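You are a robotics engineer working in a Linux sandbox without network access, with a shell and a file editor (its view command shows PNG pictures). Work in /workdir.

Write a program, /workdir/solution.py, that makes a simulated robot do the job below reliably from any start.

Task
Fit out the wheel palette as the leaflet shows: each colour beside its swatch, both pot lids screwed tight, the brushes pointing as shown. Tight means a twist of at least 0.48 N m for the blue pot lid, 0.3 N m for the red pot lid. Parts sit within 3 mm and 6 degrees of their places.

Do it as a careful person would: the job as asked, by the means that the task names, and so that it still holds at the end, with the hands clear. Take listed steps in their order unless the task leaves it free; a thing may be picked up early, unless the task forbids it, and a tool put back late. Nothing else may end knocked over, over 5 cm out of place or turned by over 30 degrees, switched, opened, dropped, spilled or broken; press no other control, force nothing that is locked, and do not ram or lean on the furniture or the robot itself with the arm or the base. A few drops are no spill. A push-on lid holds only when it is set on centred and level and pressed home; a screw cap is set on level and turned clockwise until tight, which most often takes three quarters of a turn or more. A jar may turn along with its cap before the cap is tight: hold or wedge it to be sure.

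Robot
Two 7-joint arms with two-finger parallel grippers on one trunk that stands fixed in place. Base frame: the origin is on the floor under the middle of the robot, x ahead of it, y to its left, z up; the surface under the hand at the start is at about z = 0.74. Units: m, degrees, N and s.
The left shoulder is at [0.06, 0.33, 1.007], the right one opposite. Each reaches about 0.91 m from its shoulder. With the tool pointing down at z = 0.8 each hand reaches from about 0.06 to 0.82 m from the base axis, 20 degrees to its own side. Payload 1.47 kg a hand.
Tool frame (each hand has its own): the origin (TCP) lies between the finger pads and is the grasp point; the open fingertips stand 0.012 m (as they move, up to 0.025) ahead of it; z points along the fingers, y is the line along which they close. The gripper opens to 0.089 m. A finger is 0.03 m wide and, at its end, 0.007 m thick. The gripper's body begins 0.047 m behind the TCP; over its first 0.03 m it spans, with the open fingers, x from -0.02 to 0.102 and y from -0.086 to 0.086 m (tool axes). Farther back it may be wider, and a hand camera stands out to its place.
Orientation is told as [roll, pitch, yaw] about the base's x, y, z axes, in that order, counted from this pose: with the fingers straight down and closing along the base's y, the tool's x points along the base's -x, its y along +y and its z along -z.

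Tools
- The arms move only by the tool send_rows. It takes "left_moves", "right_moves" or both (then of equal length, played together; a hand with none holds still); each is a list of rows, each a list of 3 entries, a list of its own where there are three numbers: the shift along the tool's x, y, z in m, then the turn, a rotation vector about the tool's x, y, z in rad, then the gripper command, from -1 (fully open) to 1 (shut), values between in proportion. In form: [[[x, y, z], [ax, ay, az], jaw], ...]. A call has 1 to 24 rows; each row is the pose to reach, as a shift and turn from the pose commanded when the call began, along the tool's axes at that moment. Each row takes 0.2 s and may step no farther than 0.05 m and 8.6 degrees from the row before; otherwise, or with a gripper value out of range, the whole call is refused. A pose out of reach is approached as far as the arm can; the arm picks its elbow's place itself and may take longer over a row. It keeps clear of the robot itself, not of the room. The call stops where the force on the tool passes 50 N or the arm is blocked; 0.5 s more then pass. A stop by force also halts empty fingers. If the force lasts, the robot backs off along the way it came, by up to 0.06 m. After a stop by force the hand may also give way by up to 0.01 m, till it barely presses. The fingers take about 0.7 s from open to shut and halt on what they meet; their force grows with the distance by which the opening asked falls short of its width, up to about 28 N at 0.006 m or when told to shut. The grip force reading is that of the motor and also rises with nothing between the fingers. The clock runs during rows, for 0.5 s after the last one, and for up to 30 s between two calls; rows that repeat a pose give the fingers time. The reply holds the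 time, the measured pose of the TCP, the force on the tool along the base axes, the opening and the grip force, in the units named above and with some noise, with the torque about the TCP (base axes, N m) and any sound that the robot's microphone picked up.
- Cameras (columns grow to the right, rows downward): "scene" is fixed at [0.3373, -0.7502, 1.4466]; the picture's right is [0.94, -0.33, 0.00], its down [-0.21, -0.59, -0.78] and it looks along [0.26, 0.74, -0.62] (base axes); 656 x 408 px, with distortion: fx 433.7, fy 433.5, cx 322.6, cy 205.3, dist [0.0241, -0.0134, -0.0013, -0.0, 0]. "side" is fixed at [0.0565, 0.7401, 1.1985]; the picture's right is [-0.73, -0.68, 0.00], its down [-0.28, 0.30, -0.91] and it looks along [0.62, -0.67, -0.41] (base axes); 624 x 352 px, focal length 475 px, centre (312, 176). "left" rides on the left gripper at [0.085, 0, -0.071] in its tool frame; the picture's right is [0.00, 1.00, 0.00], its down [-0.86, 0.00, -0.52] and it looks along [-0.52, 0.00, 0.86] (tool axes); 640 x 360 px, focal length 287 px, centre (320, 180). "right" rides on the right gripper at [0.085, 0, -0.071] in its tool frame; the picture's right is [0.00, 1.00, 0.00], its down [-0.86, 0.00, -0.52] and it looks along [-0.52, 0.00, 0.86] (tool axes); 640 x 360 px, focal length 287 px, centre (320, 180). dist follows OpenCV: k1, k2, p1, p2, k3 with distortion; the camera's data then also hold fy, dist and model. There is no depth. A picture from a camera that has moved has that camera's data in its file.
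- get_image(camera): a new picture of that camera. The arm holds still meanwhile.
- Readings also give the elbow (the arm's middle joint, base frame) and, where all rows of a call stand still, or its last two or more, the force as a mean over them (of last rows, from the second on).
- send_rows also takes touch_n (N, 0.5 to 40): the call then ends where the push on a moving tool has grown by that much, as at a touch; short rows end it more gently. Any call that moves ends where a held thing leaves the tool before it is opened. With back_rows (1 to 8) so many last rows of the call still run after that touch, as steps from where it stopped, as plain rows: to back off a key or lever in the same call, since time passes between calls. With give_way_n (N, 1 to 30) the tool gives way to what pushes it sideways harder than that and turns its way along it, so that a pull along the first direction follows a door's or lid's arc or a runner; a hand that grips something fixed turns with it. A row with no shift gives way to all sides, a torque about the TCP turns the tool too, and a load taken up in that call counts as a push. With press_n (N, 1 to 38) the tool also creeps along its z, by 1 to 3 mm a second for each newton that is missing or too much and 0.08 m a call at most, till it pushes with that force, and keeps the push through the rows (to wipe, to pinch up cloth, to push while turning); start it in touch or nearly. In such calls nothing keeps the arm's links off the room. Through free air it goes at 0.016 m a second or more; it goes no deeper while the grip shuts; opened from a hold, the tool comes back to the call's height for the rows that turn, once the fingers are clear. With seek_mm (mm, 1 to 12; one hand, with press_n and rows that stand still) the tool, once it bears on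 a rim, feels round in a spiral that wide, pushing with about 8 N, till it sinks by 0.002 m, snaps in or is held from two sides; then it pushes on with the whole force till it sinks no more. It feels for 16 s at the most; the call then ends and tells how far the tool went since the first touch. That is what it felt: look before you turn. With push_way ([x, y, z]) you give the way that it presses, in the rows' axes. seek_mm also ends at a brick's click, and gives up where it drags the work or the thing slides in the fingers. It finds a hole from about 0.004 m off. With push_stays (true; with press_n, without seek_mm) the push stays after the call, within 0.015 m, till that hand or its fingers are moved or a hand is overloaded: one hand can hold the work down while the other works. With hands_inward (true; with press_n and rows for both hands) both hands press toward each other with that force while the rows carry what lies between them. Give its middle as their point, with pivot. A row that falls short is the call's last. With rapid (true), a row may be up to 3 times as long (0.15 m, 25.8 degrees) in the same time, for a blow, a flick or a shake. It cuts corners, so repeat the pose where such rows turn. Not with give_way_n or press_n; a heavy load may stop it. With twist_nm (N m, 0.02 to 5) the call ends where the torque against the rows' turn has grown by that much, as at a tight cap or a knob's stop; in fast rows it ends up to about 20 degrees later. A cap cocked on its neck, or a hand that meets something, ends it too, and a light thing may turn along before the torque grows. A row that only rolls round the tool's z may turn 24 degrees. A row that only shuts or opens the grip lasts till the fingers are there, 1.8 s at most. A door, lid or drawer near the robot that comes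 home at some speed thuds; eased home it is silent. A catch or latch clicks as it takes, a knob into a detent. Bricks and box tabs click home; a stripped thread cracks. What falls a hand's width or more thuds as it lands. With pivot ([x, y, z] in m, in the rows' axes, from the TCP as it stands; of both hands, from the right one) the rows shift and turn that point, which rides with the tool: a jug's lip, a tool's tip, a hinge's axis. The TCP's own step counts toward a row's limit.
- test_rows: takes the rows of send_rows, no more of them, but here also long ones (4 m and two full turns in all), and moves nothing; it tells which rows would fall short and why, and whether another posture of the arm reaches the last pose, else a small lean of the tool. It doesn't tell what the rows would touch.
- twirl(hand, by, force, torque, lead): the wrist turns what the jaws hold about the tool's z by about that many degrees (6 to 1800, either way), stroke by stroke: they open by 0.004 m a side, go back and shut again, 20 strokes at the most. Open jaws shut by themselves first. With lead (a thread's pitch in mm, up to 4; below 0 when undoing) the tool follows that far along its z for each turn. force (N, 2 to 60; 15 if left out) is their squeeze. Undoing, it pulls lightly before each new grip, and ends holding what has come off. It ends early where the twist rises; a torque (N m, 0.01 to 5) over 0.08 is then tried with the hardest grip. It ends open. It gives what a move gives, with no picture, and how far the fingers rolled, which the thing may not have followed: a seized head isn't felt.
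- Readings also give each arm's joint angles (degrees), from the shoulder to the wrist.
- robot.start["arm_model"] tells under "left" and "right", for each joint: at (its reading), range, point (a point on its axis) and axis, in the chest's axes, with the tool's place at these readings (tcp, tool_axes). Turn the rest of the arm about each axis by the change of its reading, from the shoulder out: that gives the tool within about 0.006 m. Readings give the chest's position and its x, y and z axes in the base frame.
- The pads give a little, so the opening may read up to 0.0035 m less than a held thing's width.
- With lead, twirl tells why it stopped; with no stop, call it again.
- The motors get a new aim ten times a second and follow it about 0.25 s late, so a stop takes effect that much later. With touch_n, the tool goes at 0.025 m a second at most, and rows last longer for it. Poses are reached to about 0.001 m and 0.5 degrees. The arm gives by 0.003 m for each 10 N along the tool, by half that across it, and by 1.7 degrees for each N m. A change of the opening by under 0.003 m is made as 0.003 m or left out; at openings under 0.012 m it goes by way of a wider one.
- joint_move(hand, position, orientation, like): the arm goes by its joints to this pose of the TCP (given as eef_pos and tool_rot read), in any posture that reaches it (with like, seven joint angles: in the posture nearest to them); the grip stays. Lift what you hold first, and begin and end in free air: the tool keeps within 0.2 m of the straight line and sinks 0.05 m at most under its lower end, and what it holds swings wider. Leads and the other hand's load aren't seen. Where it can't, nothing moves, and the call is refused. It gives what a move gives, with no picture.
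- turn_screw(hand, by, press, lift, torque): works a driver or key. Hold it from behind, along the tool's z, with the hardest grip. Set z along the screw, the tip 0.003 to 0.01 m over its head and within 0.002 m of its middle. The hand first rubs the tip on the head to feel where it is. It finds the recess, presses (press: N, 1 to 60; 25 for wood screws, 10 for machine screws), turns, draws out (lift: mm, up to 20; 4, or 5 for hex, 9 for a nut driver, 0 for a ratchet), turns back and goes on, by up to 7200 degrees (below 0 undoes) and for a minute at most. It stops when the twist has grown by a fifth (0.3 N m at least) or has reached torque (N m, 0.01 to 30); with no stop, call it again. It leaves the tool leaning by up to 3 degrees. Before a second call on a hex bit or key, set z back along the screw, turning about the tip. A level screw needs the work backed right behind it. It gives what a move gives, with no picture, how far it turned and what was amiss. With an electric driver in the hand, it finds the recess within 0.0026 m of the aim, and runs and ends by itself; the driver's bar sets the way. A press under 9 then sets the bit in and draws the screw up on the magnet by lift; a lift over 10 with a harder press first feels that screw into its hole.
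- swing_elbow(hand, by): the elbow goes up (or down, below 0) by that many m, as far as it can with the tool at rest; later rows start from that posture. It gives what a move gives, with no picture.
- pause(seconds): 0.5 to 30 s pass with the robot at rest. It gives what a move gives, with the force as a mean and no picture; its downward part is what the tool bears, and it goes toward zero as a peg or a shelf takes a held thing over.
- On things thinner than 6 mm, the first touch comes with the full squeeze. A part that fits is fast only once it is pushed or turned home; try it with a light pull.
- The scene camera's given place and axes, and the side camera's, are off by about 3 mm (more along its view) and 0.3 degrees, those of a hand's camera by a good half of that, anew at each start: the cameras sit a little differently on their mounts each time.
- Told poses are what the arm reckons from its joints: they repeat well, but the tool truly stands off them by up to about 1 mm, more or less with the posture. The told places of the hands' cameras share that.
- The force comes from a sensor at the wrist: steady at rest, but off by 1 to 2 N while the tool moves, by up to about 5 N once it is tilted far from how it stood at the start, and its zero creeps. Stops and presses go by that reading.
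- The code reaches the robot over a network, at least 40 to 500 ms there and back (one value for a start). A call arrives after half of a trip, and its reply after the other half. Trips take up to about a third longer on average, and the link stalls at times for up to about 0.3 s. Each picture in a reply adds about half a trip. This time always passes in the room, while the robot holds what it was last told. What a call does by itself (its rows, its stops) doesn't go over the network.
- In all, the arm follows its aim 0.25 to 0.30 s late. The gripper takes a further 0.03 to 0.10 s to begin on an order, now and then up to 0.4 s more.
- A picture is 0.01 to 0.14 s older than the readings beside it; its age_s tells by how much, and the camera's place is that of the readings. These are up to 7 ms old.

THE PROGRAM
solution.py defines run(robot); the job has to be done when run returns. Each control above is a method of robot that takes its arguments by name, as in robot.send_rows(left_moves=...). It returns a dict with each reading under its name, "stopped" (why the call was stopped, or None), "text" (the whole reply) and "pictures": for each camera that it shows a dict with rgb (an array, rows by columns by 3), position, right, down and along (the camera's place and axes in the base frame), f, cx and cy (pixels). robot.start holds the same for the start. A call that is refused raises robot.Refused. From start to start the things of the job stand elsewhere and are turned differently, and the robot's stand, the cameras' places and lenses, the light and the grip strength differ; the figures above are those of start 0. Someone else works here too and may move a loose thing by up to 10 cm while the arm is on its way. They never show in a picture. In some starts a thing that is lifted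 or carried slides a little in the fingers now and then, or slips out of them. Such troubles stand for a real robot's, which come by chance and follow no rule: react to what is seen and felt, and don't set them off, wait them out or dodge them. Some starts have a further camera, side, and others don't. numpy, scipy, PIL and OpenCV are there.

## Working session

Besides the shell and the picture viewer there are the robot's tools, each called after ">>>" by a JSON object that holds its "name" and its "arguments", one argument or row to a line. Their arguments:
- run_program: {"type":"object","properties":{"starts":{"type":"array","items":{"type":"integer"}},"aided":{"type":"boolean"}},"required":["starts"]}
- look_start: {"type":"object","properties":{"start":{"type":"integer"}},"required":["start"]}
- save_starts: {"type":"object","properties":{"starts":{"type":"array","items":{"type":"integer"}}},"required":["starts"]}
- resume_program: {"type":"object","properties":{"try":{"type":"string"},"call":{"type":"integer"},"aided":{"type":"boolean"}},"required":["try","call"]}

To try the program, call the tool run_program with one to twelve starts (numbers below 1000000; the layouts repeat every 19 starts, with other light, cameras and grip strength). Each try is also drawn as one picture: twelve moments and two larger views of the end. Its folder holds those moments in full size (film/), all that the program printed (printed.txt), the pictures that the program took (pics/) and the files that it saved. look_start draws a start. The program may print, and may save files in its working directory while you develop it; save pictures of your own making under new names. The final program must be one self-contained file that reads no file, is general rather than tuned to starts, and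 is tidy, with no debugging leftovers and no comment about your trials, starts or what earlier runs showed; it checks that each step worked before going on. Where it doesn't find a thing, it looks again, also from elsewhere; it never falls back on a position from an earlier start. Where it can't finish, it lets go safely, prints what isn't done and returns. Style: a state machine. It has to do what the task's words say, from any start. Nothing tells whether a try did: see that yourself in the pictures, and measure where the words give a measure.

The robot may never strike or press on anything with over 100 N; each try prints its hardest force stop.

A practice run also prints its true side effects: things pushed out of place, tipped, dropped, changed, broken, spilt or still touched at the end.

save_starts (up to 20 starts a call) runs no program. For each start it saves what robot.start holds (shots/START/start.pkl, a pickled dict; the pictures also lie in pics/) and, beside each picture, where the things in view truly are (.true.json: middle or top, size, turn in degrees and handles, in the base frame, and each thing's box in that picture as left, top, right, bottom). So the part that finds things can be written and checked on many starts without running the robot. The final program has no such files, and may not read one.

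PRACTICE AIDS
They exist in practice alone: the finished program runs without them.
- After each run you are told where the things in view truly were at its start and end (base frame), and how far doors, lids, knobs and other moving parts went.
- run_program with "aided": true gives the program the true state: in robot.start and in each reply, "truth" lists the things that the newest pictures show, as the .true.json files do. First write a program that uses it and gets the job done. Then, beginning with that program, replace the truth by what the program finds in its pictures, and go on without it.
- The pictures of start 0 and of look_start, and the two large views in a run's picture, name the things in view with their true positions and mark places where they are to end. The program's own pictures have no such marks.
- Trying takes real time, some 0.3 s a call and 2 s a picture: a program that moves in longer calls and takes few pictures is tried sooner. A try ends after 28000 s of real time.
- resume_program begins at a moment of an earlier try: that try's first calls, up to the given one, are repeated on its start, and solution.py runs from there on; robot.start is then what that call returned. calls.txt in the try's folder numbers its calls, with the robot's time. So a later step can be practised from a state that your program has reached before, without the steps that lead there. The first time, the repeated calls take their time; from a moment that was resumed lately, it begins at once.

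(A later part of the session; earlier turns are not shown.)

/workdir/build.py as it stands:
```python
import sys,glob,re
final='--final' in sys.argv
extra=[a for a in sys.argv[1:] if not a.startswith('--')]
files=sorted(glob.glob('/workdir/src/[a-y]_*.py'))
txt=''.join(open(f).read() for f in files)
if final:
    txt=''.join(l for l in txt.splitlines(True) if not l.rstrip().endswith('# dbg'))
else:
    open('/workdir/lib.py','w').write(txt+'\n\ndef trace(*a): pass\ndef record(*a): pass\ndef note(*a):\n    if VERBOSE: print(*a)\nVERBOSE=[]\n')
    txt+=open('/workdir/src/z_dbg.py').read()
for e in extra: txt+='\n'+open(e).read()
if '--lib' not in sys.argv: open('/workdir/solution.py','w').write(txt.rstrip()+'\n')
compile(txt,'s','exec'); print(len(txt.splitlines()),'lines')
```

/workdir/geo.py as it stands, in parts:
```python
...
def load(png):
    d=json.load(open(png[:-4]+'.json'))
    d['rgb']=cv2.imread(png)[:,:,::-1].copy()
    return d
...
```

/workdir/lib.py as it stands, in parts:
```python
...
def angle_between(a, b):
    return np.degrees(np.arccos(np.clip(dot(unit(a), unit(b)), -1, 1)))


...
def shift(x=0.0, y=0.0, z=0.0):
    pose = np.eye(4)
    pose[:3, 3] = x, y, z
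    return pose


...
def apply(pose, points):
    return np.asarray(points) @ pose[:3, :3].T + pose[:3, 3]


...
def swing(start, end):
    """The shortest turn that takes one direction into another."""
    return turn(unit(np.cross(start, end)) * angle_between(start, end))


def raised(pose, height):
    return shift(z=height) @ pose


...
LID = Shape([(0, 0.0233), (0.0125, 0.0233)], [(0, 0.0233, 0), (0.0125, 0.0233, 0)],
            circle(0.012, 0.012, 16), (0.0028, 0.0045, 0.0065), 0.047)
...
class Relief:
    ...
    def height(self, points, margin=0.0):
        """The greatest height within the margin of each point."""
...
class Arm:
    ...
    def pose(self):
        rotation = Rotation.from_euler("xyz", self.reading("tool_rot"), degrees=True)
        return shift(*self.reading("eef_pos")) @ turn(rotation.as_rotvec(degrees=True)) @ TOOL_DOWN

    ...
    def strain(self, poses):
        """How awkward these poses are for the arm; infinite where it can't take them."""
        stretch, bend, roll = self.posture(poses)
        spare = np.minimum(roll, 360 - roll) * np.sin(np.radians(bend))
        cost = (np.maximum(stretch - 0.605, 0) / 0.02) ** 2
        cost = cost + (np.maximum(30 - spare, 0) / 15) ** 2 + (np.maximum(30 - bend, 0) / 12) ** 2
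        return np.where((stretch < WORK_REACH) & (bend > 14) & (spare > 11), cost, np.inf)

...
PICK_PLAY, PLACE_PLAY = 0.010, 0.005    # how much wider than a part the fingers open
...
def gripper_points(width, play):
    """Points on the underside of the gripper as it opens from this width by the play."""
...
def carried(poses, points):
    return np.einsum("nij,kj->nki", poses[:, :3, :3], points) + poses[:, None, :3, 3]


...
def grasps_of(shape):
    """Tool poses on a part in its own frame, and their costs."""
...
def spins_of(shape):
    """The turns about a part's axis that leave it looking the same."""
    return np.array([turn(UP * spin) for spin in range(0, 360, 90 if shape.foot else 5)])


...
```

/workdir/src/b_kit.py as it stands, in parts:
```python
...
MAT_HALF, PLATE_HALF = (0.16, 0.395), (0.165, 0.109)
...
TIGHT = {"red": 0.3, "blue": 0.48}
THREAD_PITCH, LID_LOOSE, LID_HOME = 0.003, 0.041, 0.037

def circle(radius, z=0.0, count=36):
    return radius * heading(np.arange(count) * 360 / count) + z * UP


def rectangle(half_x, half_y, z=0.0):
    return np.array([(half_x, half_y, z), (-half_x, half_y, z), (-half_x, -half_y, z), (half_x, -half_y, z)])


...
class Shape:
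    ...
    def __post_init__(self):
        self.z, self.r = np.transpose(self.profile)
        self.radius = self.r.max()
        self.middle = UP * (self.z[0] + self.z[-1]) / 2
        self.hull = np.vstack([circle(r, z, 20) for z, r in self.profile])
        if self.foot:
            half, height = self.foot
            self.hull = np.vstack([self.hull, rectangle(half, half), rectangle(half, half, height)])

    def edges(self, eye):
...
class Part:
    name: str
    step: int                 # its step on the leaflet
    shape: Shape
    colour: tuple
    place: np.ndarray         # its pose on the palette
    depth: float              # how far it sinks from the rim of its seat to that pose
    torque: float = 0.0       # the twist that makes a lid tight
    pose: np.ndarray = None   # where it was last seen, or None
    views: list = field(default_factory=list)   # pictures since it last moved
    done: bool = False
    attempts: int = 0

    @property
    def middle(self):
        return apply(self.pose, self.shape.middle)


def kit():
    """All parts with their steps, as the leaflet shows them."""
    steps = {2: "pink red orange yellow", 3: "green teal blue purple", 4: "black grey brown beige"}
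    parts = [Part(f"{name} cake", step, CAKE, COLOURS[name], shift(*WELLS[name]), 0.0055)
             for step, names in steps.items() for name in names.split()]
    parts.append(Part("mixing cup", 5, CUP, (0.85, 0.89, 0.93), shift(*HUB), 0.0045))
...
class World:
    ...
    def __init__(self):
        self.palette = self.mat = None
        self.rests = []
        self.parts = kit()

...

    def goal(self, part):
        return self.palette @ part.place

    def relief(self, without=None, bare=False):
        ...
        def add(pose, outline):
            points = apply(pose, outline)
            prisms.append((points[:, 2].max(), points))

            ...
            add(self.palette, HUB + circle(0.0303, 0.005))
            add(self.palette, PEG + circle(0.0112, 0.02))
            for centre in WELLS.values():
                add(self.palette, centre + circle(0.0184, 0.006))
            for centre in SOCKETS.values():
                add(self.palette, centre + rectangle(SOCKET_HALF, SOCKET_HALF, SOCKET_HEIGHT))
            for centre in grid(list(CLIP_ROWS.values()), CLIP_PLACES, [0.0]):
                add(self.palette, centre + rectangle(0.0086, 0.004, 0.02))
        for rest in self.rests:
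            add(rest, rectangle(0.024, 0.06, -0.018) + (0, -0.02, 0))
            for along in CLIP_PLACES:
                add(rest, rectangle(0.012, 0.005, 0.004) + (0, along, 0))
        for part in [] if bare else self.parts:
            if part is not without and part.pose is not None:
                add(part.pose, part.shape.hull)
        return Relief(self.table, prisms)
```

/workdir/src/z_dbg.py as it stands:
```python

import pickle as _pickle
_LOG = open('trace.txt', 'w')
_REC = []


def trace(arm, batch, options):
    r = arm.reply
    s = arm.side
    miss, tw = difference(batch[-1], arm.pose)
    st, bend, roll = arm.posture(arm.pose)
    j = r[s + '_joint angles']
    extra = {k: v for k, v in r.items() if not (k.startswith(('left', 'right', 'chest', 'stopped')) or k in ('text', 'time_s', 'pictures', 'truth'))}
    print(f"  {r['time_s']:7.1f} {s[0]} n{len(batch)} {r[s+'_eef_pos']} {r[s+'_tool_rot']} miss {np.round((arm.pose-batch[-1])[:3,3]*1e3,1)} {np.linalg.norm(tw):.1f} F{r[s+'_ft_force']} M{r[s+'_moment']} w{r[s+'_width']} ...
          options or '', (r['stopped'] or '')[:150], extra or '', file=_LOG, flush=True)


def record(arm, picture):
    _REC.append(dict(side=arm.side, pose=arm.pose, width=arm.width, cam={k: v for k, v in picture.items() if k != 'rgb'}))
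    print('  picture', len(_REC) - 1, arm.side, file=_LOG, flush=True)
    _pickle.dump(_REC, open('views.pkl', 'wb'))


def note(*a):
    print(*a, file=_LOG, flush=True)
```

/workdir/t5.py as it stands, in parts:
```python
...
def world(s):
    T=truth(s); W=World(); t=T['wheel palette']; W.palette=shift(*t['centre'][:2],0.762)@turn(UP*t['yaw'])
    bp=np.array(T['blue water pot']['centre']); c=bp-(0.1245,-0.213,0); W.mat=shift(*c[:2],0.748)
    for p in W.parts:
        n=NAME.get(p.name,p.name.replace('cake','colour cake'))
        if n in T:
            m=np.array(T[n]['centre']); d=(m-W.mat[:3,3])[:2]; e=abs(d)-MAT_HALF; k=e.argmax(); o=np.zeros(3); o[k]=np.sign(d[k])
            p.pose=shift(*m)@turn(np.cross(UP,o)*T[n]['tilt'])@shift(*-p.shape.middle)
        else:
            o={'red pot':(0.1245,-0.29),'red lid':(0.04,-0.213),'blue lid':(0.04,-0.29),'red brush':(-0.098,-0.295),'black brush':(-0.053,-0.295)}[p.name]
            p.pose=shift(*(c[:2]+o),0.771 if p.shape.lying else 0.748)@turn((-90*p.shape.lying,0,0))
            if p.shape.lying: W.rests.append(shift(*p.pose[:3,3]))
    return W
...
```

View /workdir/v/a.png

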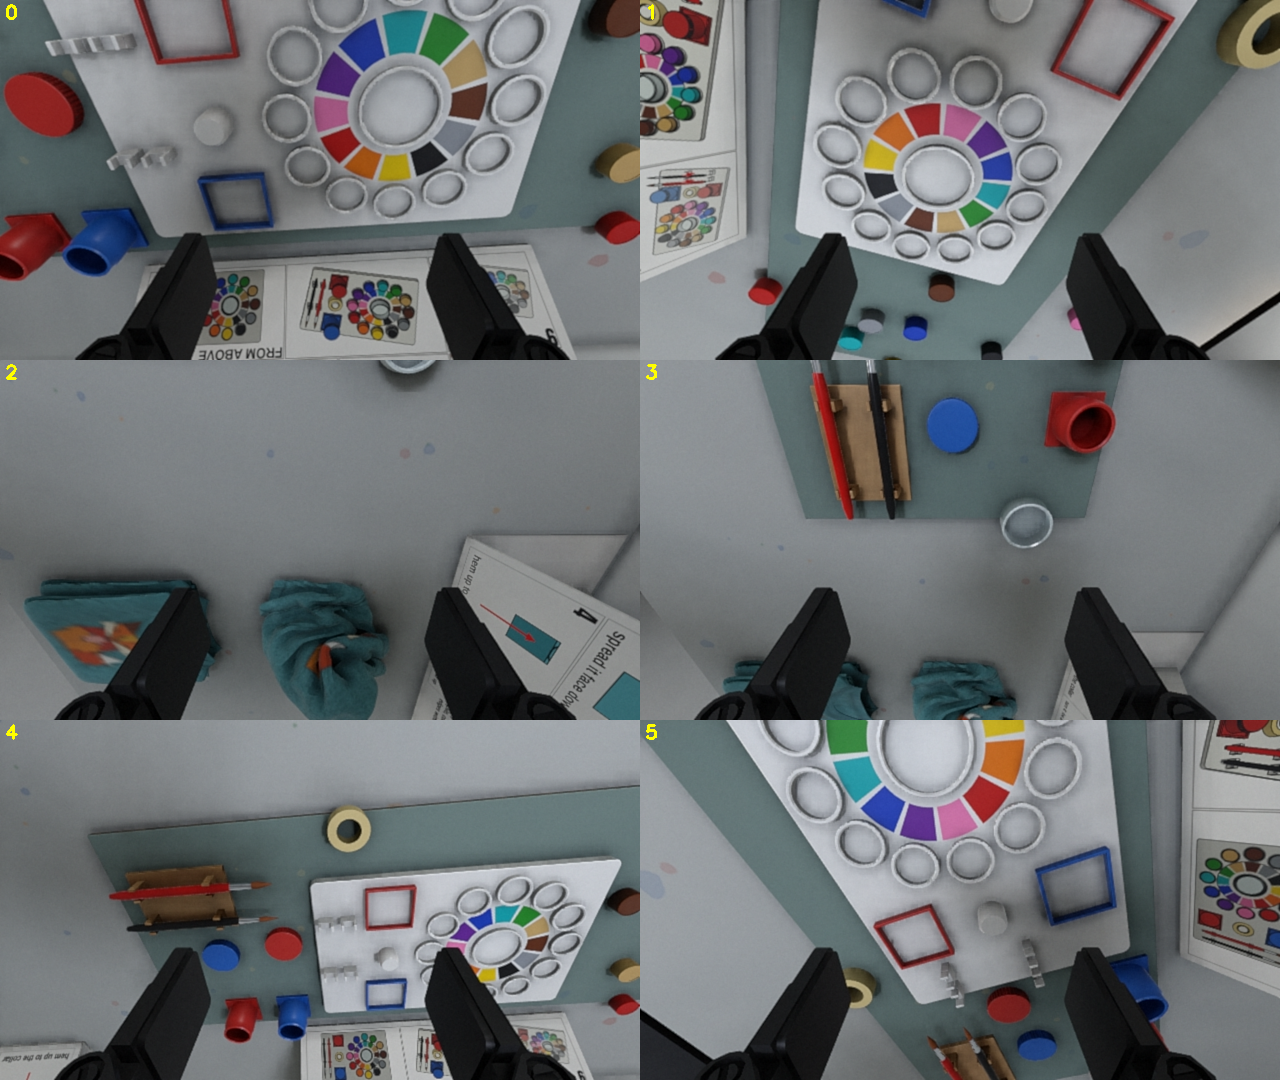

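```bash
cd /workdir && export OMP_NUM_THREADS=1 OPENBLAS_NUM_THREADS=1 && cat > t6.py <<'EOF'
from t5 import *
for s,name in ((8,'red lid'),(11,'blue lid'),(0,'blue lid')):
    W=world(s)
    for p in W.parts:
        if p.step<7: p.pose=W.goal(p)
    p=[q for q in W.parts if q.name==name][0]
    goal=W.goal(p); print(s,name,goal[:3,3],W.palette[:3,3],W.mat[:3,3])
    relief=W.relief(without=p)
    G,c=grasps_of(LID)
    for arm in arms:
        poses=goal@spins_of(LID)[None]@G[:,None]
        st=arm.strain(poses.reshape(-1,4,4)).reshape(poses.shape[:2])
        leans=np.arange(-75,76,5)
        print(arm.side,'feasible leans by reach',[int(l) for l,r in zip(leans,st[:31]) if np.isfinite(r).any()])
        pts=gripper_points(LID.grip_width,PLACE_PLAY)
        for k,l in enumerate(leans):
            ok=np.isfinite(st[k])
            if ok.any() and abs(l)<=25:
                P=poses[k][ok]; w=carried(P,pts); h=w[...,2]-relief.height(w,0.001)
                j=h.min(axis=1).argmax()
                print('   lean',l,'n',ok.sum(),'best headroom',h.min(axis=1).max().round(4),'pt',pts[h[j].argmin()],w[j][h[j].argmin()])
EOF
python3 t6.py
```

```text
8 red lid [0.7253 0.0318 0.803 ] [ 0.648 -0.041  0.762] [ 0.6035 -0.05    0.748 ]
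left feasible leans by reach [-75, -70, -65, -60, -55, -50, -45, -40, -35, -30, -25, -20, -15, -10, 10, 15, 20, 25, 30, 35, 40, 45, 50, 55, 60, 65, 70, 75]
   lean -25 n 24 best headroom -0.0046 pt [ 0.015  -0.0235  0.023 ] [0.7023 0.0407 0.8024]
   lean -20 n 24 best headroom -0.0039 pt [ 0.015  -0.0235  0.023 ] [0.7023 0.0409 0.8031]
   lean -15 n 22 best headroom -0.0037 pt [ 0.015  -0.0235  0.023 ] [0.7016 0.0408 0.8033]
   lean -10 n 17 best headroom -0.0032 pt [0.015  0.0235 0.023 ] [0.7462 0.0474 0.8038]
   lean 10 n 22 best headroom -0.0032 pt [-0.015  -0.0235  0.023 ] [0.7462 0.0474 0.8038]
   lean 15 n 27 best headroom -0.0037 pt [-0.015  -0.0235  0.023 ] [0.7486 0.0416 0.8033]
   lean 20 n 29 best headroom -0.0039 pt [-0.015  -0.0235  0.023 ] [0.7492 0.0376 0.8031]
   lean 25 n 29 best headroom -0.0046 pt [-0.015  -0.0235  0.023 ] [0.7492 0.0374 0.8024]
right feasible leans by reach [-75, -70, -65, -60, -55, -50, -45, -40, -35, -30, -25, -20, -15, 15, 20, 25, 30, 35, 40, 45, 50, 55, 60, 65, 70, 75]
   lean -25 n 20 best headroom -0.0046 pt [ 0.015  -0.0235  0.023 ] [0.7482 0.0229 0.8024]
   lean -20 n 16 best headroom -0.0039 pt [ 0.015  -0.0235  0.023 ] [0.7105 0.012  0.8031]
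   lean -15 n 10 best headroom -0.0037 pt [ 0.015  -0.0235  0.023 ] [0.7142 0.009  0.8033]
   lean 15 n 14 best headroom -0.0037 pt [-0.015  -0.0235  0.023 ] [0.7175 0.0559 0.8033]
   lean 20 n 20 best headroom -0.0039 pt [-0.015  -0.0235  0.023 ] [0.7258 0.0565 0.8031]
   lean 25 n 24 best headroom -0.0046 pt [-0.015  -0.0235  0.023 ] [0.7303 0.0559 0.8024]
11 blue lid [ 0.745 -0.078  0.803] [0.673 0.    0.762] [0.6535 0.     0.748 ]
left feasible leans by reach [-75, -70, -65, -60, -55, -50, -45, -40, -35, -30, -25, 25, 30, 35, 40, 45, 50, 55, 60, 65, 70, 75]
   lean -25 n 7 best headroom -0.0046 pt [ 0.015  -0.0235  0.023 ] [ 0.7216 -0.0855  0.8024]
   lean 25 n 11 best headroom -0.0046 pt [-0.015  -0.0235  0.023 ] [ 0.7601 -0.0586  0.8024]
right feasible leans by reach [-75, -70, -65, -60, -55, -50, -45, -40, -35, -30, -25, -20, -15, -10, 10, 15, 20, 25, 30, 35, 40, 45, 50, 55, 60, 65, 70, 75]
   lean -25 n 24 best headroom -0.0046 pt [ 0.015  -0.0235  0.023 ] [ 0.7223 -0.0876  0.8024]
   lean -20 n 24 best headroom -0.0039 pt [ 0.015  -0.0235  0.023 ] [ 0.7222 -0.0873  0.8031]
   lean -15 n 22 best headroom -0.0037 pt [ 0.015  -0.0235  0.023 ] [ 0.7217 -0.088   0.8033]
   lean -10 n 16 best headroom -0.0032 pt [ 0.015  -0.0235  0.023 ] [ 0.7234 -0.0927  0.8038]
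   lean 10 n 21 best headroom -0.0032 pt [-0.015   0.0235  0.023 ] [ 0.7234 -0.0927  0.8038]
   lean 15 n 27 best headroom -0.0037 pt [-0.015  -0.0235  0.023 ] [ 0.755  -0.0547  0.8033]
   lean 20 n 29 best headroom -0.0039 pt [-0.015  -0.0235  0.023 ] [ 0.7215 -0.0855  0.8031]
   lean 25 n 29 best headroom -0.0046 pt [-0.015  -0.0235  0.023 ] [ 0.7215 -0.0853  0.8024]
0 blue lid [ 0.695 -0.078  0.803] [0.623 0.    0.762] [0.6035 0.     0.748 ]
left feasible leans by reach [-75, -70, -65, -60, -55, -50, -45, -40, -35, -30, -25, -20, -15, 15, 20, 25, 30, 35, 40, 45, 50, 55, 60, 65, 70, 75]
   lean -25 n 20 best headroom -0.0046 pt [ 0.015  -0.0235  0.023 ] [ 0.6715 -0.0707  0.8024]
   lean -20 n 16 best headroom -0.0039 pt [ 0.015  -0.0235  0.023 ] [ 0.6706 -0.0747  0.8031]
   lean -15 n 12 best headroom -0.0037 pt [ 0.015  -0.0235  0.023 ] [ 0.6697 -0.0772  0.8033]
   lean 15 n 16 best headroom -0.0037 pt [-0.015  -0.0235  0.023 ] [ 0.7139 -0.0611  0.8033]
   lean 20 n 20 best headroom -0.0039 pt [-0.015  -0.0235  0.023 ] [ 0.7168 -0.0665  0.8031]
   lean 25 n 24 best headroom -0.0046 pt [-0.015  -0.0235  0.023 ] [ 0.7185 -0.0707  0.8024]
right feasible leans by reach [-75, -70, -65, -60, -55, -50, -45, -40, -35, -30, -25, -20, -15, -10, -5, 0, 5, 10, 15, 20, 25, 30, 35, 40, 45, 50, 55, 60, 65, 70, 75]
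   lean -25 n 34 best headroom -0.0046 pt [ 0.015  -0.0235  0.023 ] [ 0.6704 -0.0771  0.8024]
   lean -20 n 35 best headroom -0.0039 pt [ 0.015  -0.0235  0.023 ] [ 0.6704 -0.0768  0.8031]
   lean -15 n 37 best headroom -0.0037 pt [ 0.015  -0.0235  0.023 ] [ 0.6702 -0.0728  0.8033]
   lean -10 n 41 best headroom -0.0032 pt [ 0.015  -0.0235  0.023 ] [ 0.6715 -0.0667  0.8038]
   lean -5 n 58 best headroom -0.0017 pt [ 0.0075 -0.0235  0.023 ] [ 0.6743 -0.0906  0.8053]
   lean 0 n 67 best headroom -0.0012 pt [-0.015  -0.0235  0.023 ] [ 0.6715 -0.093   0.8058]
   lean 5 n 63 best headroom -0.0017 pt [-0.0075 -0.0235  0.023 ] [ 0.6824 -0.0987  0.8053]
   lean 10 n 46 best headroom -0.0032 pt [-0.015  -0.0235  0.023 ] [ 0.6715 -0.0893  0.8038]
   lean 15 n 42 best headroom -0.0037 pt [-0.015  -0.0235  0.023 ] [ 0.6715 -0.0874  0.8033]
   lean 20 n 40 best headroom -0.0039 pt [-0.015  -0.0235  0.023 ] [ 0.6715 -0.0855  0.8031]
   lean 25 n 39 best headroom -0.0046 pt [-0.015  -0.0235  0.023 ] [ 0.6715 -0.0853  0.8024]
```

```bash
cd /workdir && cut -c1-260 runs/009_start0/printed.txt | sed -n 1,62p
```

```text
go [ 0.3 -0.6  1. ] 3.6 [0.3003, -0.5991, 1.0003] [0.0, 0.0, -70.0] F [0.0, -0.2, -0.1] M [0.04, 0.0, 0.0] w 0.0888 0.1 j7 -131.5  
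go [0.572  0.199  0.8246] 6.2 [0.5722, 0.1993, 0.8243] [0.1, -0.1, 10.0] F [0.2, 0.3, 0.2] M [-0.05, 0.01, 0.01] w 0.0464 0.0 j7 -162.1  
go [0.572  0.199  0.7806] 9.0 [0.5717, 0.1991, 0.781] [0.0, -0.1, 10.0] F [-0.1, -0.2, -0.3] M [0.04, -0.03, 0.0] w 0.0464 0.1 j7 -164.3  
go [0.572  0.199  0.7806] 10.3 [0.5716, 0.1992, 0.7811] [0.0, -0.1, 10.0] F [0.1, -0.3, -0.1] M [0.07, 0.01, 0.0] w 0.03 27.6 j7 -164.3  
go [0.572  0.199  0.8246] 11.6 [0.5715, 0.1992, 0.8241] [0.1, 0.0, 10.0] F [0.1, 0.3, 0.1] M [-0.05, 0.02, -0.01] w 0.03 28.1 j7 -162.4  
go [0.623  0.1406 0.8246] 12.7 [0.6231, 0.141, 0.8245] [0.1, -0.1, 10.0] F [-0.4, 0.2, -0.2] M [-0.02, -0.07, 0.0] w 0.03 27.6 j7 -158.1  
go [0.623  0.1406 0.8036] 14.0 [0.6225, 0.1408, 0.8032] [0.1, 0.0, 10.0] F [-0.5, 0.0, 0.1] M [0.0, -0.09, 0.0] w 0.03 28.2 j7 -159.2  
offset (0, 0)
go [0.623  0.1406 0.7916] 16.1 [0.6232, 0.1406, 0.7949] [0.0, -0.1, 10.0] F [-0.5, 0.0, 0.8] M [0.0, -0.06, 0.01] w 0.03 27.6 j7 -159.3 stopped in row 5 (left hand): the force on the tool changed by as much as was asked; the commanded pose now lies on the row'
go [0.623  0.1406 0.8036] 17.0 [0.6228, 0.1408, 0.8033] [0.1, 0.0, 10.0] F [-0.2, -0.4, -0.2] M [0.07, -0.02, 0.0] w 0.03 27.8 j7 -159.1  
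go [0.6237 0.1406 0.8036] 18.4 [0.6241, 0.1403, 0.8031] [0.0, 0.0, 10.0] F [-0.2, 0.1, -0.6] M [0.0, -0.03, 0.0] w 0.03 28.0 j7 -159.1  
offset (0.7, 0)
go [0.6237 0.1406 0.7916] 20.0 [0.6241, 0.1406, 0.7994] [0.1, 0.0, 10.0] F [-0.3, 0.0, -0.1] M [0.02, 0.0, 0.01] w 0.03 27.8 j7 -159.1 stopped in row 5 (left hand): the force on the tool changed by as much as was asked; the commanded pose now lies on the row's
go [0.6237 0.1406 0.8036] 20.9 [0.624, 0.1404, 0.804] [0.0, -0.1, 10.0] F [-0.2, -0.1, 0.1] M [0.02, -0.03, -0.01] w 0.03 27.4 j7 -159.0  
go [0.6223 0.1406 0.8036] 22.3 [0.6224, 0.14, 0.8034] [0.0, -0.1, 10.0] F [0.3, 0.1, 0.1] M [-0.02, 0.04, 0.01] w 0.03 28.1 j7 -158.9  
offset (-0.7, 0)
go [0.6223 0.1406 0.7916] 24.0 [0.6226, 0.1403, 0.7949] [0.0, -0.1, 10.0] F [-1.1, 0.1, 4.5] M [0.06, 0.07, 0.0] w 0.03 28.3 j7 -159.0  
go [0.6223 0.1406 0.8036] 25.1 [0.6221, 0.1404, 0.8041] [0.1, 0.0, 10.0] F [-0.1, 0.2, 0.3] M [-0.04, -0.03, 0.01] w 0.03 27.9 j7 -158.7  
go [0.6242 0.1406 0.8036] 26.4 [0.6243, 0.1408, 0.8041] [0.0, -0.1, 10.0] F [-0.4, 0.1, 0.1] M [-0.01, -0.06, 0.0] w 0.03 27.7 j7 -158.8  
offset (1.2, 0)
go [0.6242 0.1406 0.7916] 28.1 [0.6242, 0.1407, 0.7997] [0.0, 0.0, 10.0] F [-0.7, 0.4, -0.1] M [-0.07, -0.02, 0.0] w 0.03 27.7 j7 -158.8 stopped in row 5 (left hand): the force on the tool changed by as much as was asked; the commanded pose now lies on the row
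go [0.6242 0.1406 0.8036] 29.0 [0.6244, 0.1409, 0.8041] [0.0, -0.1, 10.0] F [0.1, -0.1, -0.3] M [0.01, 0.01, -0.01] w 0.03 28.3 j7 -158.7  
go [0.6218 0.1406 0.8036] 30.3 [0.6218, 0.1403, 0.8036] [0.0, -0.1, 10.0] F [-0.2, 0.1, -0.3] M [-0.02, -0.04, 0.0] w 0.03 28.0 j7 -158.5  
offset (-1.2, 0)
go [0.6218 0.1406 0.7916] 32.1 [0.6226, 0.14, 0.7951] [0.0, -0.1, 10.0] F [-0.2, 0.5, 4.6] M [0.03, 0.05, -0.01] w 0.03 27.9 j7 -158.7  
go [0.6218 0.1406 0.8036] 33.0 [0.6213, 0.1407, 0.8033] [0.1, 0.0, 10.0] F [-0.1, 0.2, -0.3] M [-0.02, -0.02, -0.01] w 0.03 27.4 j7 -158.4  
go [0.623  0.1418 0.8036] 34.3 [0.6229, 0.1412, 0.8032] [0.0, -0.1, 10.0] F [0.2, -0.4, -0.3] M [0.07, 0.02, 0.0] w 0.03 28.0 j7 -158.5  
offset (0, 1.2)
go [0.623  0.1418 0.7916] 36.0 [0.623, 0.1407, 0.7991] [0.1, 0.0, 10.0] F [-0.6, 0.5, 0.2] M [-0.07, -0.04, 0.01] w 0.03 27.2 j7 -158.4 stopped in row 5 (left hand): the force on the tool changed by as much as was asked; the commanded pose now lies on the row'
go [0.623  0.1418 0.8036] 36.9 [0.6233, 0.1423, 0.8035] [0.0, -0.1, 10.0] F [0.0, -0.4, -0.2] M [0.05, -0.01, 0.0] w 0.03 27.6 j7 -158.4  
go [0.623  0.1394 0.8036] 38.3 [0.6227, 0.14, 0.8031] [0.0, -0.1, 10.0] F [0.0, -0.2, -0.3] M [0.04, -0.02, -0.01] w 0.03 27.8 j7 -158.2  
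offset (0, -1.2)
go [0.623  0.1394 0.7916] 40.0 [0.6231, 0.1396, 0.7998] [0.1, 0.0, 10.0] F [-0.9, 0.1, -0.1] M [0.05, -0.03, 0.0] w 0.03 27.9 j7 -158.1 stopped in row 5 (left hand): the force on the tool changed by as much as was asked; the commanded pose now lies on the row'
go [0.623  0.1394 0.8036] 40.9 [0.623, 0.1391, 0.8038] [0.0, 0.0, 10.0] F [-0.2, -0.1, -0.5] M [0.01, -0.02, 0.0] w 0.03 27.6 j7 -158.0  
go [0.623  0.1426 0.8036] 42.3 [0.6233, 0.1422, 0.8041] [0.0, -0.1, 10.0] F [0.2, -0.2, -0.5] M [0.04, 0.02, 0.0] w 0.03 27.7 j7 -158.3  
offset (0, 2)
go [0.623  0.1426 0.7916] 43.8 [0.6229, 0.1421, 0.7998] [0.0, 0.0, 10.0] F [-0.7, -0.1, -0.2] M [-0.02, -0.05, 0.0] w 0.03 27.3 j7 -158.2 stopped in row 4 (left hand): the force on the tool changed by as much as was asked; the commanded pose now lies on the ro
go [0.623  0.1426 0.8036] 44.8 [0.623, 0.1426, 0.8033] [0.0, 0.0, 10.0] F [-0.1, -0.1, -0.2] M [0.02, -0.01, -0.01] w 0.03 27.5 j7 -158.2  
go [0.625  0.1406 0.8036] 46.1 [0.6248, 0.1407, 0.8034] [0.0, 0.0, 10.0] F [-0.3, 0.1, -0.1] M [0.0, -0.04, -0.01] w 0.03 27.2 j7 -158.1  
offset (2, 0)
go [0.625  0.1406 0.7916] 47.7 [0.6244, 0.1405, 0.8002] [0.1, 0.0, 10.0] F [-0.7, 0.1, 0.1] M [-0.01, -0.03, 0.0] w 0.03 27.6 j7 -158.0 stopped in row 4 (left hand): the force on the tool changed by as much as was asked; the commanded pose now lies on the row'
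go [0.625  0.1406 0.8002] 51.0 [0.6227, 0.1408, 0.7949] [0.0, -0.1, 10.0] F [0.4, -0.1, 0.6] M [0.03, 0.08, 0.0] w 0.03 27.8 j7 -157.9 stopped in row 4 (left hand): it sank and bears again, or is held from two sides; the commanded pose is now the measured one 
go [0.6227 0.1408 0.7949] 52.4 [0.6228, 0.1407, 0.7948] [0.0, -0.1, 10.0] F [0.5, -0.1, 0.2] M [0.02, 0.06, 0.0] w 0.0356 0.1 j7 -157.9  
go [0.623  0.1406 0.8346] 53.7 [0.6231, 0.1407, 0.8346] [0.0, -0.1, 10.0] F [-0.2, 0.4, 0.3] M [-0.05, -0.03, 0.0] w 0.0356 0.0 j7 -157.0  
go [0.687  0.402  0.8246] 57.2 [0.6871, 0.4023, 0.8243] [0.1, 0.0, 90.1] F [0.0, -0.1, -0.2] M [0.02, -0.01, 0.0] w 0.0464 0.0 j7 -110.0  
go [0.687  0.402  0.7766] 60.2 [0.6877, 0.4021, 0.7771] [0.1, 0.0, 90.1] F [0.1, -0.2, -0.2] M [0.03, 0.01, 0.0] w 0.0464 0.0 j7 -110.8  
go [0.687  0.402  0.7766] 61.3 [0.6877, 0.4021, 0.777] [0.1, 0.0, 90.1] F [0.2, -0.1, 0.1] M [0.03, 0.0, 0.01] w 0.0296 27.6 j7 -110.8  
go [0.687  0.402  0.8246] 62.7 [0.6868, 0.4023, 0.8242] [0.2, 0.0, 90.1] F [-0.1, 0.4, -0.4] M [-0.04, 0.0, 0.01] w 0.0296 28.2 j7 -109.4  
go [0.52   0.3    0.8246] 64.9 [0.5202, 0.2995, 0.8247] [0.1, 0.0, 90.1] F [0.2, 0.2, -0.4] M [-0.03, 0.03, 0.0] w 0.0296 27.9 j7 -94.7  
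go [0.52   0.3    0.7746] 67.9 [0.52, 0.3007, 0.7847] [0.1, 0.0, 90.1] F [-0.2, 0.4, 0.6] M [0.01, 0.0, 0.01] w 0.0296 28.3 j7 -99.7 stopped in row 2 (left hand): the force on the tool changed by as much as was asked; the commanded pose now lies on the row's l
go [0.52   0.3    0.7847] 69.0 [0.52, 0.3007, 0.7847] [0.1, 0.0, 90.0] F [0.0, 0.3, 0.1] M [-0.04, 0.0, 0.01] w 0.0444 0.1 j7 -99.7  
go [0.52   0.3    0.8246] 70.4 [0.5199, 0.3002, 0.8243] [0.1, 0.0, 90.1] F [-0.1, 0.1, -0.3] M [-0.02, -0.01, 0.0] w 0.0444 0.1 j7 -95.2  
go [0.76   0.33   0.8246] 73.8 [0.7602, 0.3302, 0.8247] [0.2, 0.0, 10.0] F [0.1, 0.3, -0.4] M [-0.03, 0.02, -0.01] w 0.0444 0.1 j7 -174.6  
[6.5, 58.7, -13.5, 52.1, 12.0, 70.4, -174.6]
go [0.77   0.33   0.8246] 75.2 [0.7702, 0.33, 0.8249] [0.2, 0.0, 10.0] F [-0.1, 0.3, 0.0] M [-0.04, -0.02, 0.0] w 0.0444 0.0 j7 -173.9  
[5.4, 63.1, -13.0, 44.0, 11.8, 73.9, -173.9]
go [0.778  0.33   0.8246] 76.5 [0.7777, 0.3301, 0.8248] [0.3, 0.1, 10.0] F [-0.1, -0.3, 0.2] M [0.05, -0.02, 0.0] w 0.0444 0.1 j7 -173.1  
[4.0, 68.3, -12.6, 34.2, 11.7, 78.3, -173.1]
go [0.79   0.33   0.8246] 78.3 [0.7816, 0.3294, 0.8249] [0.2, 0.0, 10.1] F [0.0, 0.3, -0.7] M [-0.06, 0.01, 0.01] w 0.0444 0.1 j7 -172.0  
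[2.4, 74.2, -11.4, 23.1, 10.8, 83.1, -172.0]
go [0.8037 0.3289 0.8238] 80.7 [0.7959, 0.3288, 0.8237] [0.0, -15.2, 10.2] F [0.0, 0.0, -0.4] M [0.0, -0.01, 0.0] w 0.0444 0.0 j7 -171.0  
[6.2, 52.3, -8.5, 67.9, 5.0, 45.3, -171.0]
```

```bash
cd /workdir && cut -c1-230 runs/006_start0/printed.txt | tail -42; ls runs/006_start0
```

```text
go [ 0.695  -0.078   0.8252] 88.7 [0.695, -0.0787, 0.8254] [-0.1, -0.1, -89.7] F [-1.1, -1.6, 0.0] M [-0.08, 0.03, 0.04] w 0.0468 27.4 j7 -77.8  
go [ 0.695 -0.078  0.825] 89.6 [0.6949, -0.0787, 0.8253] [-0.1, -0.1, -104.9] F [-0.6, -0.4, -0.3] M [-0.01, 0.02, 0.03] w 0.0468 27.8 j7 -64.4  
go [ 0.695  -0.078   0.8249] 90.6 [0.6948, -0.0785, 0.8253] [-0.1, -0.3, -119.8] F [-0.7, -1.4, -0.2] M [-0.07, 0.01, 0.03] w 0.0468 27.7 j7 -50.0  
go [ 0.695  -0.078   0.8249] 91.8 [0.6948, -0.0785, 0.8252] [-0.1, -0.2, -119.7] F [0.1, 0.1, -0.4] M [-0.01, 0.0, -0.01] w 0.0548 0.0 j7 -50.2  
go [ 0.695  -0.078   0.8249] 93.7 [0.6949, -0.0787, 0.8254] [0.0, 0.1, 0.1] F [-0.2, 0.1, 0.0] M [0.0, -0.03, -0.01] w 0.0552 0.1 j7 -161.7  
go [ 0.695  -0.078   0.8249] 95.4 [0.6948, -0.0787, 0.8255] [0.0, 0.1, 0.2] F [-0.1, 0.1, -0.1] M [0.01, -0.02, 0.0] w 0.0468 28.3 j7 -161.8  
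go [ 0.695  -0.078   0.8248] 96.3 [0.6947, -0.078, 0.8256] [0.1, 0.2, -14.9] F [0.1, -0.3, 0.0] M [0.01, -0.01, 0.03] w 0.0468 27.9 j7 -148.7  
go [ 0.695  -0.078   0.8246] 97.2 [0.6947, -0.078, 0.8254] [0.1, 0.2, -29.9] F [-0.1, 0.1, -0.1] M [-0.03, 0.01, 0.05] w 0.0468 28.0 j7 -134.5  
go [ 0.695  -0.078   0.8245] 98.4 [0.6947, -0.0779, 0.8253] [0.1, 0.2, -41.6] F [0.0, 0.2, -0.1] M [-0.02, 0.0, 0.01] w 0.0468 27.7 j7 -123.4 stopped in row 1 (right hand): the torque grew by the amount asked; the commanded pose i
total 510
go [ 0.695  -0.078   0.8246] 99.7 [0.6947, -0.0779, 0.8253] [0.0, 0.2, -53.9] F [0.0, -0.1, -0.2] M [-0.03, 0.0, 0.7] w 0.0468 27.7 j7 -111.7  
go [ 0.695  -0.078   0.8246] 101.0 [0.6947, -0.0779, 0.8253] [0.0, 0.2, -55.8] F [0.1, -0.1, -0.2] M [-0.05, -0.02, 0.77] w 0.0468 27.2 j7 -109.9  
go [ 0.695  -0.078   0.8246] 102.4 [0.6947, -0.0778, 0.8253] [0.0, 0.1, -57.4] F [0.0, -0.1, -0.2] M [-0.06, -0.02, 0.83] w 0.0468 28.1 j7 -108.3  
go [ 0.695  -0.078   0.8246] 103.7 [0.6947, -0.0778, 0.8252] [0.0, 0.1, -59.4] F [0.1, -0.2, -0.1] M [-0.06, -0.02, 0.87] w 0.0468 28.1 j7 -106.4  
go [ 0.695  -0.078   0.8246] 105.0 [0.6947, -0.0777, 0.8252] [0.0, 0.0, -61.7] F [-0.1, -0.3, -0.4] M [-0.03, -0.04, 0.86] w 0.0468 27.7 j7 -104.2  
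go [ 0.695  -0.078   0.8246] 106.4 [0.6947, -0.0777, 0.8251] [-0.1, 0.0, -63.5] F [0.2, -0.6, -0.3] M [0.0, 0.02, 0.88] w 0.0468 27.9 j7 -102.5  
go [ 0.695  -0.078   0.8246] 107.7 [0.6947, -0.0775, 0.825] [-0.1, 0.0, -65.5] F [-0.1, -0.2, -0.2] M [-0.01, 0.0, 0.86] w 0.0464 27.9 j7 -100.5  
go [ 0.695  -0.078   0.8246] 109.0 [0.6947, -0.0774, 0.825] [-0.1, 0.0, -67.4] F [0.2, -0.1, -0.1] M [-0.01, 0.04, 0.94] w 0.0464 27.4 j7 -98.7  
time_s: 109.0
left_eef_pos: [0.3501, 0.4502, 1.05]
left_tool_rot: [0.0, 0.0, 0.0]
left_ft_force: [0.3, 0.3, 0.1]
left_mean force: [0.29, 0.24, 0.11]
left_moment: [-0.05, 0.04, 0.0]
left_width: 0.0888
left_finger_force: 0.0
left_joint angles: [42.9, -51.4, -42.6, 130.5, -32.0, 91.8, -168.2]
left_elbow: [-0.066, 0.495, 1.22]
right_eef_pos: [0.6947, -0.0774, 0.825]
right_tool_rot: [-0.1, 0.0, -67.4]
right_ft_force: [0.2, -0.1, -0.1]
right_mean force: [0.19, -0.16, -0.16]
right_moment: [-0.01, 0.04, 0.94]
right_width: 0.0464
right_finger_force: 27.4
right_joint angles: [32.9, 54.0, -19.8, 62.0, 17.4, 66.8, -98.7]
right_elbow: [0.2931, -0.2001, 1.139]
right joints allow a turn about the tool's z of: [280.0, -90.0]
chest position: [-0.0001, -0.0, 1.007]
chest axes: [[1.0, 0.0, 0.0], [0.0, 1.0, 0.0], [0.0, 0.0, 1.0]]
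pause 110.7 [0.6947, -0.0774, 0.825] [-0.1, 0.0, -67.5] F [0.2, 0.0, -0.2] M [-0.01, 0.04, 0.92] w 0.0464 27.7 j7 -98.7  
go [ 0.695  -0.078   0.8246] 112.3 [0.6948, -0.0784, 0.8255] [-0.1, 0.0, -69.0] F [0.1, 0.0, -0.2] M [0.0, 0.01, 0.0] w 0.0556 0.1 j7 -97.3  
calls.txt
film
film.png
pics
printed.txt
solution.py
```

```bash
cd /workdir
python3 - <<'EOF'
import re
def sub(f,a,b,n=1):
    s=open(f).read(); assert a in s,(f,a); open(f,'w').write(s.replace(a,b) if n==0 else s.replace(a,b,n))
f='src/b_kit.py'
sub(f,'''        self.hull = np.vstack([circle(r, z, 20) for z, r in self.profile])
        if self.foot:
            half, height = self.foot
            self.hull = np.vstack([self.hull, rectangle(half, half), rectangle(half, half, height)])
''','''        self.solids = [np.vstack([circle(r, z, 20) for z, r in np.linspace(low, high, 2 + 8 * self.lying)])
                       for low, high in zip(self.profile, self.profile[1:])]
        if self.foot:
            half, height = self.foot
            self.solids.append(np.vstack([rectangle(half, half), rectangle(half, half, height)]))
        self.hull = np.vstack(self.solids)
''')
sub(f,'''            if part is not without and part.pose is not None:
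                add(part.pose, part.shape.hull)
''','''            if part is not without and part.pose is not None:
                for solid in part.shape.solids:
                    add(part.pose, solid)
''')
sub(f,'''    views: list = field(default_factory=list)   # pictures since it last moved
    done: bool = False
    attempts: int = 0

    @property
    def middle(self):
        return apply(self.pose, self.shape.middle)
''','''    views: list = field(default_factory=list)   # pictures since it last moved
    seated: bool = False
    turned: float = 0.0       # how far a lid has been screwed on
    twist: float = 0.0        # and the twist that it has taken
    attempts: int = 0

    @property
    def middle(self):
        return apply(self.pose, self.shape.middle)

    @property
    def done(self):
        return self.seated and self.twist >= self.torque
''')
sub(f,'''        self.rests = []
''','''        self.rests = {}           # for each brush, its pose on the rest
''')
sub(f,'''    def goal(self, part):
        return self.palette @ part.place
''','''    def goal(self, part, palette=None):
        sunk = min(part.depth, THREAD_PITCH * part.turned / 360)
        return raised((self.palette if palette is None else palette) @ part.place, -sunk)

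    def put(self, part, pose, views=()):
        """Note where a part is, and whether that is its place."""
        part.pose, part.views, part.seated = pose, list(views), False
        if pose is None:
            return
        goal = self.goal(part)
        offset = part.middle - apply(goal, part.shape.middle)
        part.seated = max(np.hypot(*offset[:2]), abs(offset[2])) < 0.0025 and angle_between(pose[:3, 2], goal[:3, 2]) < 6
        if not part.seated:
            part.turned = part.twist = 0.0
        off_plate = np.any(abs(apply(np.linalg.inv(self.palette), part.middle)[:2]) > PLATE_HALF)
        if part.shape.lying and off_plate and part.middle[2] > self.table + 0.025:
            self.rests[part] = shift(*pose[:3, 3]) @ swing(np.array([0.0, 1.0, 0.0]), pose[:3, 2] * (1, 1, 0))
''')
sub(f,'for rest in self.rests:','for rest in self.rests.values():')
sub(f,"THREAD_PITCH, LID_LOOSE, LID_HOME = 0.003, 0.041, 0.037","THREAD_PITCH, LID_LOOSE = 0.003, 0.041")
sub('t5.py','W.rests.append(shift(*p.pose[:3,3]))','W.rests[p]=shift(*p.pose[:3,3])')
EOF
export OMP_NUM_THREADS=1 OPENBLAS_NUM_THREADS=1; python3 build.py --lib && python3 t5.py 0 8 11 12 16 17 18 3
```

```text
1083 lines
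0 9s [orange cake: l c3.3 t23/5 r240/138 s577/616] [purple cake: l c2.6 t24/0 r66/53 s628/550] <stroke blue lid right t5 120 r92>
8 18s [red cake: l* c5.9 t7/30 r180/77 s610/487] [red cake: l c0.0 t0/0 r79/74 s566/577] [teal cake: r c5.4 t15/15 r175/103 s624/601] [blue cake: l c5.6 t1/20 r266/160 s562/611] [green cake: l* c0.9 t20/5 r54/81 s427/421] [green cake: r c4.4 t15/15 r171/89 s608/589] [purple cake: l c3.5 t10/10 r79/169 s589/608] [beige cake: l* c0.0 t0/0 r78/81 s518/430] [beige cake: r c0.1 t0/0 r78/118 s514/565] [grey cake: l c3.8 t10/10 r80/179 s466/614] [red pot: r c2.8 t15/15 r129/177 s542/619] [red lid: r c5.4 t15/15 r79/177 s502/621] <stroke red lid left t15 90 r231>
11 7s [yellow cake: l c5.4 t15/15 r33/34 s617/616] [orange cake: l c5.4 t15/15 r84/141 s600/624] [red cake: l c4.6 t10/10 r78/171 s565/621] [green cake: l c5.4 t4/20 r172/83 s325/460] [black cake: l c3.3 t5/5 r80/152 s437/628] [beige cake: l c8.9 t18/20 r200/66 s627/537] [blue lid: r c3.0 t10/10 r82/204 s558/617] <stroke blue lid right t15 90 r124>
12 26s [yellow cake: l* c0.8 t20/5 r66/81 s480/447] [yellow cake: r c4.1 t10/10 r127/179 s604/617] [orange cake: l* c0.0 t0/0 r81/82 s560/491] [orange cake: r c2.3 t5/5 r78/149 s570/618] [red cake: l* c13.7 t18/45 r192/42 s619/517] [red cake: r c0.1 t0/0 r78/114 s567/600] [pink cake: l c8.8 t3/25 r283/179 s428/617] [purple cake: l c5.0 t15/15 r104/188 s605/617] [black cake: r c4.5 t15/15 r80/138 s480/612] [grey cake: l c4.3 t15/15 r80/164 s571/605] [beige cake: l c4.6 t15/15 r174/82 s612/591] [mixing cup: r c5.1 t11/20 r36/78 s619/533] <stroke blue lid right t5 120 r110>
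16 16s [yellow cake: l* c0.0 t0/0 r79/79 s451/514] [yellow cake: r c0.0 t0/0 r81/78 s557/542] [orange cake: l c5.3 t15/15 r81/190 s498/622] [red cake: l c2.5 t5/5 r80/178 s551/620] [brown cake: r c2.9 t5/5 r33/31 s615/619] [grey cake: l* c7.9 t9/35 r183/55 s607/458] [grey cake: r c0.8 t0/0 r81/80 s557/619] [beige cake: r c3.6 t10/10 r84/135 s603/605]
17 8s [yellow cake: l c5.8 t20/20 r82/172 s483/609] [orange cake: l c6.5 t4/20 r259/148 s598/624] [red cake: l c6.5 t20/20 r79/50 s584/623] [black cake: l c4.5 t15/15 r80/138 s414/612] [beige cake: l c3.0 t5/5 r177/73 s626/554] <stroke blue lid right t10 90 r124>
18 7s [yellow cake: l c5.8 t20/20 r80/172 s444/609] [orange cake: l c6.7 t20/20 r83/148 s605/624] [red cake: l c5.9 t3/20 r83/50 s558/623] [purple cake: l c5.3 t15/15 r27/59 s619/575] [teal cake: l c4.6 t15/15 r172/96 s613/519] [black cake: l c5.8 t3/20 r181/305 s326/600] [beige cake: l c3.2 t5/5 r176/73 s627/554] <stroke blue lid right t10 90 r124>
3 10s [yellow cake: l c3.0 t5/5 r79/176 s521/625] [orange cake: l c4.1 t10/10 r81/186 s563/613] [red cake: l c3.8 t10/10 r115/160 s602/605]
```

```bash
cd /workdir && python3 - <<'EOF'
import pickle,numpy as np
L=[];R=[]
for s in range(59):
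    st=pickle.load(open(f'shots/{s}/start.pkl','rb'))
    L.append(st['left_eef_pos']+st['left_tool_rot']);R.append(st['right_eef_pos']+st['right_tool_rot'])
L=np.array(L);R=np.array(R)
np.set_printoptions(precision=3,suppress=True)
print(L.min(0),L.max(0));print(R.min(0),R.max(0)); print((L-R)[:,1].min())
print([k for k in st])
print(set(tuple(pickle.load(open(f'shots/{s}/start.pkl','rb'))['chest position']) for s in range(59)))
EOF
```

```text
[ 0.325  0.039  0.991 -0.1   -0.2   -0.2  ] [0.499 0.656 1.098 0.2   0.2   0.2  ]
[ 0.295 -0.654  0.988 -0.2   -0.2   -0.2  ] [ 0.596 -0.073  1.098  0.3    0.1    0.2  ]
0.26639999999999997
['stopped', 'text', 'time_s', 'left_eef_pos', 'left_tool_rot', 'left_ft_force', 'left_moment', 'left_width', 'left_finger_force', 'left_joint angles', 'left_elbow', 'right_eef_pos', 'right_tool_rot', 'right_ft_force', 'right_moment', 'right_width', 'right_finger_force', 'right_joint angles', 'right_elbow', 'chest position', 'chest axes', 'pictures', 'arm_model']
{(0.0001, -0.0, 1.0069), (0.0001, -0.0001, 1.0071), (-0.0002, 0.0001, 1.0069), (-0.0, 0.0, 1.0072), (0.0, 0.0001, 1.0069), (0.0, -0.0001, 1.0067), (0.0, -0.0001, 1.0072), (-0.0001, -0.0, 1.007), (-0.0001, 0.0001, 1.0069), (-0.0, 0.0, 1.0071), (0.0002, 0.0001, 1.0069), (0.0, 0.0001, 1.0068), (0.0, 0.0, 1.007), (0.0002, -0.0002, 1.0069), (-0.0002, -0.0001, 1.007), (-0.0001, 0.0, 1.0069), (0.0001, 0.0001, 1.007), (-0.0, -0.0001, 1.007), (0.0002, -0.0, 1.0071), (-0.0001, -0.0001, 1.007), (-0.0, 0.0001, 1.0067), (-0.0001, 0.0002, 1.007), (0.0001, 0.0001, 1.0069), (0.0002, -0.0001, 1.007), (-0.0001, 0.0003, 1.007), (0.0, -0.0001, 1.0069), (0.0, 0.0002, 1.007), (0.0001, 0.0, 1.0071), (0.0002, 0.0002, 1.0071), (0.0001, -0.0, 1.007), (-0.0001, -0.0001, 1.0069), (-0.0001, -0.0002, 1.0071), (0.0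, 0.0001, 1.0071), (-0.0002, 0.0001, 1.007), (-0.0002, -0.0001, 1.0068), (-0.0, 0.0001, 1.007), (0.0001, 0.0001, 1.0068), (-0.0, 0.0002, 1.0069), (0.0002, -0.0, 1.0068)}
```

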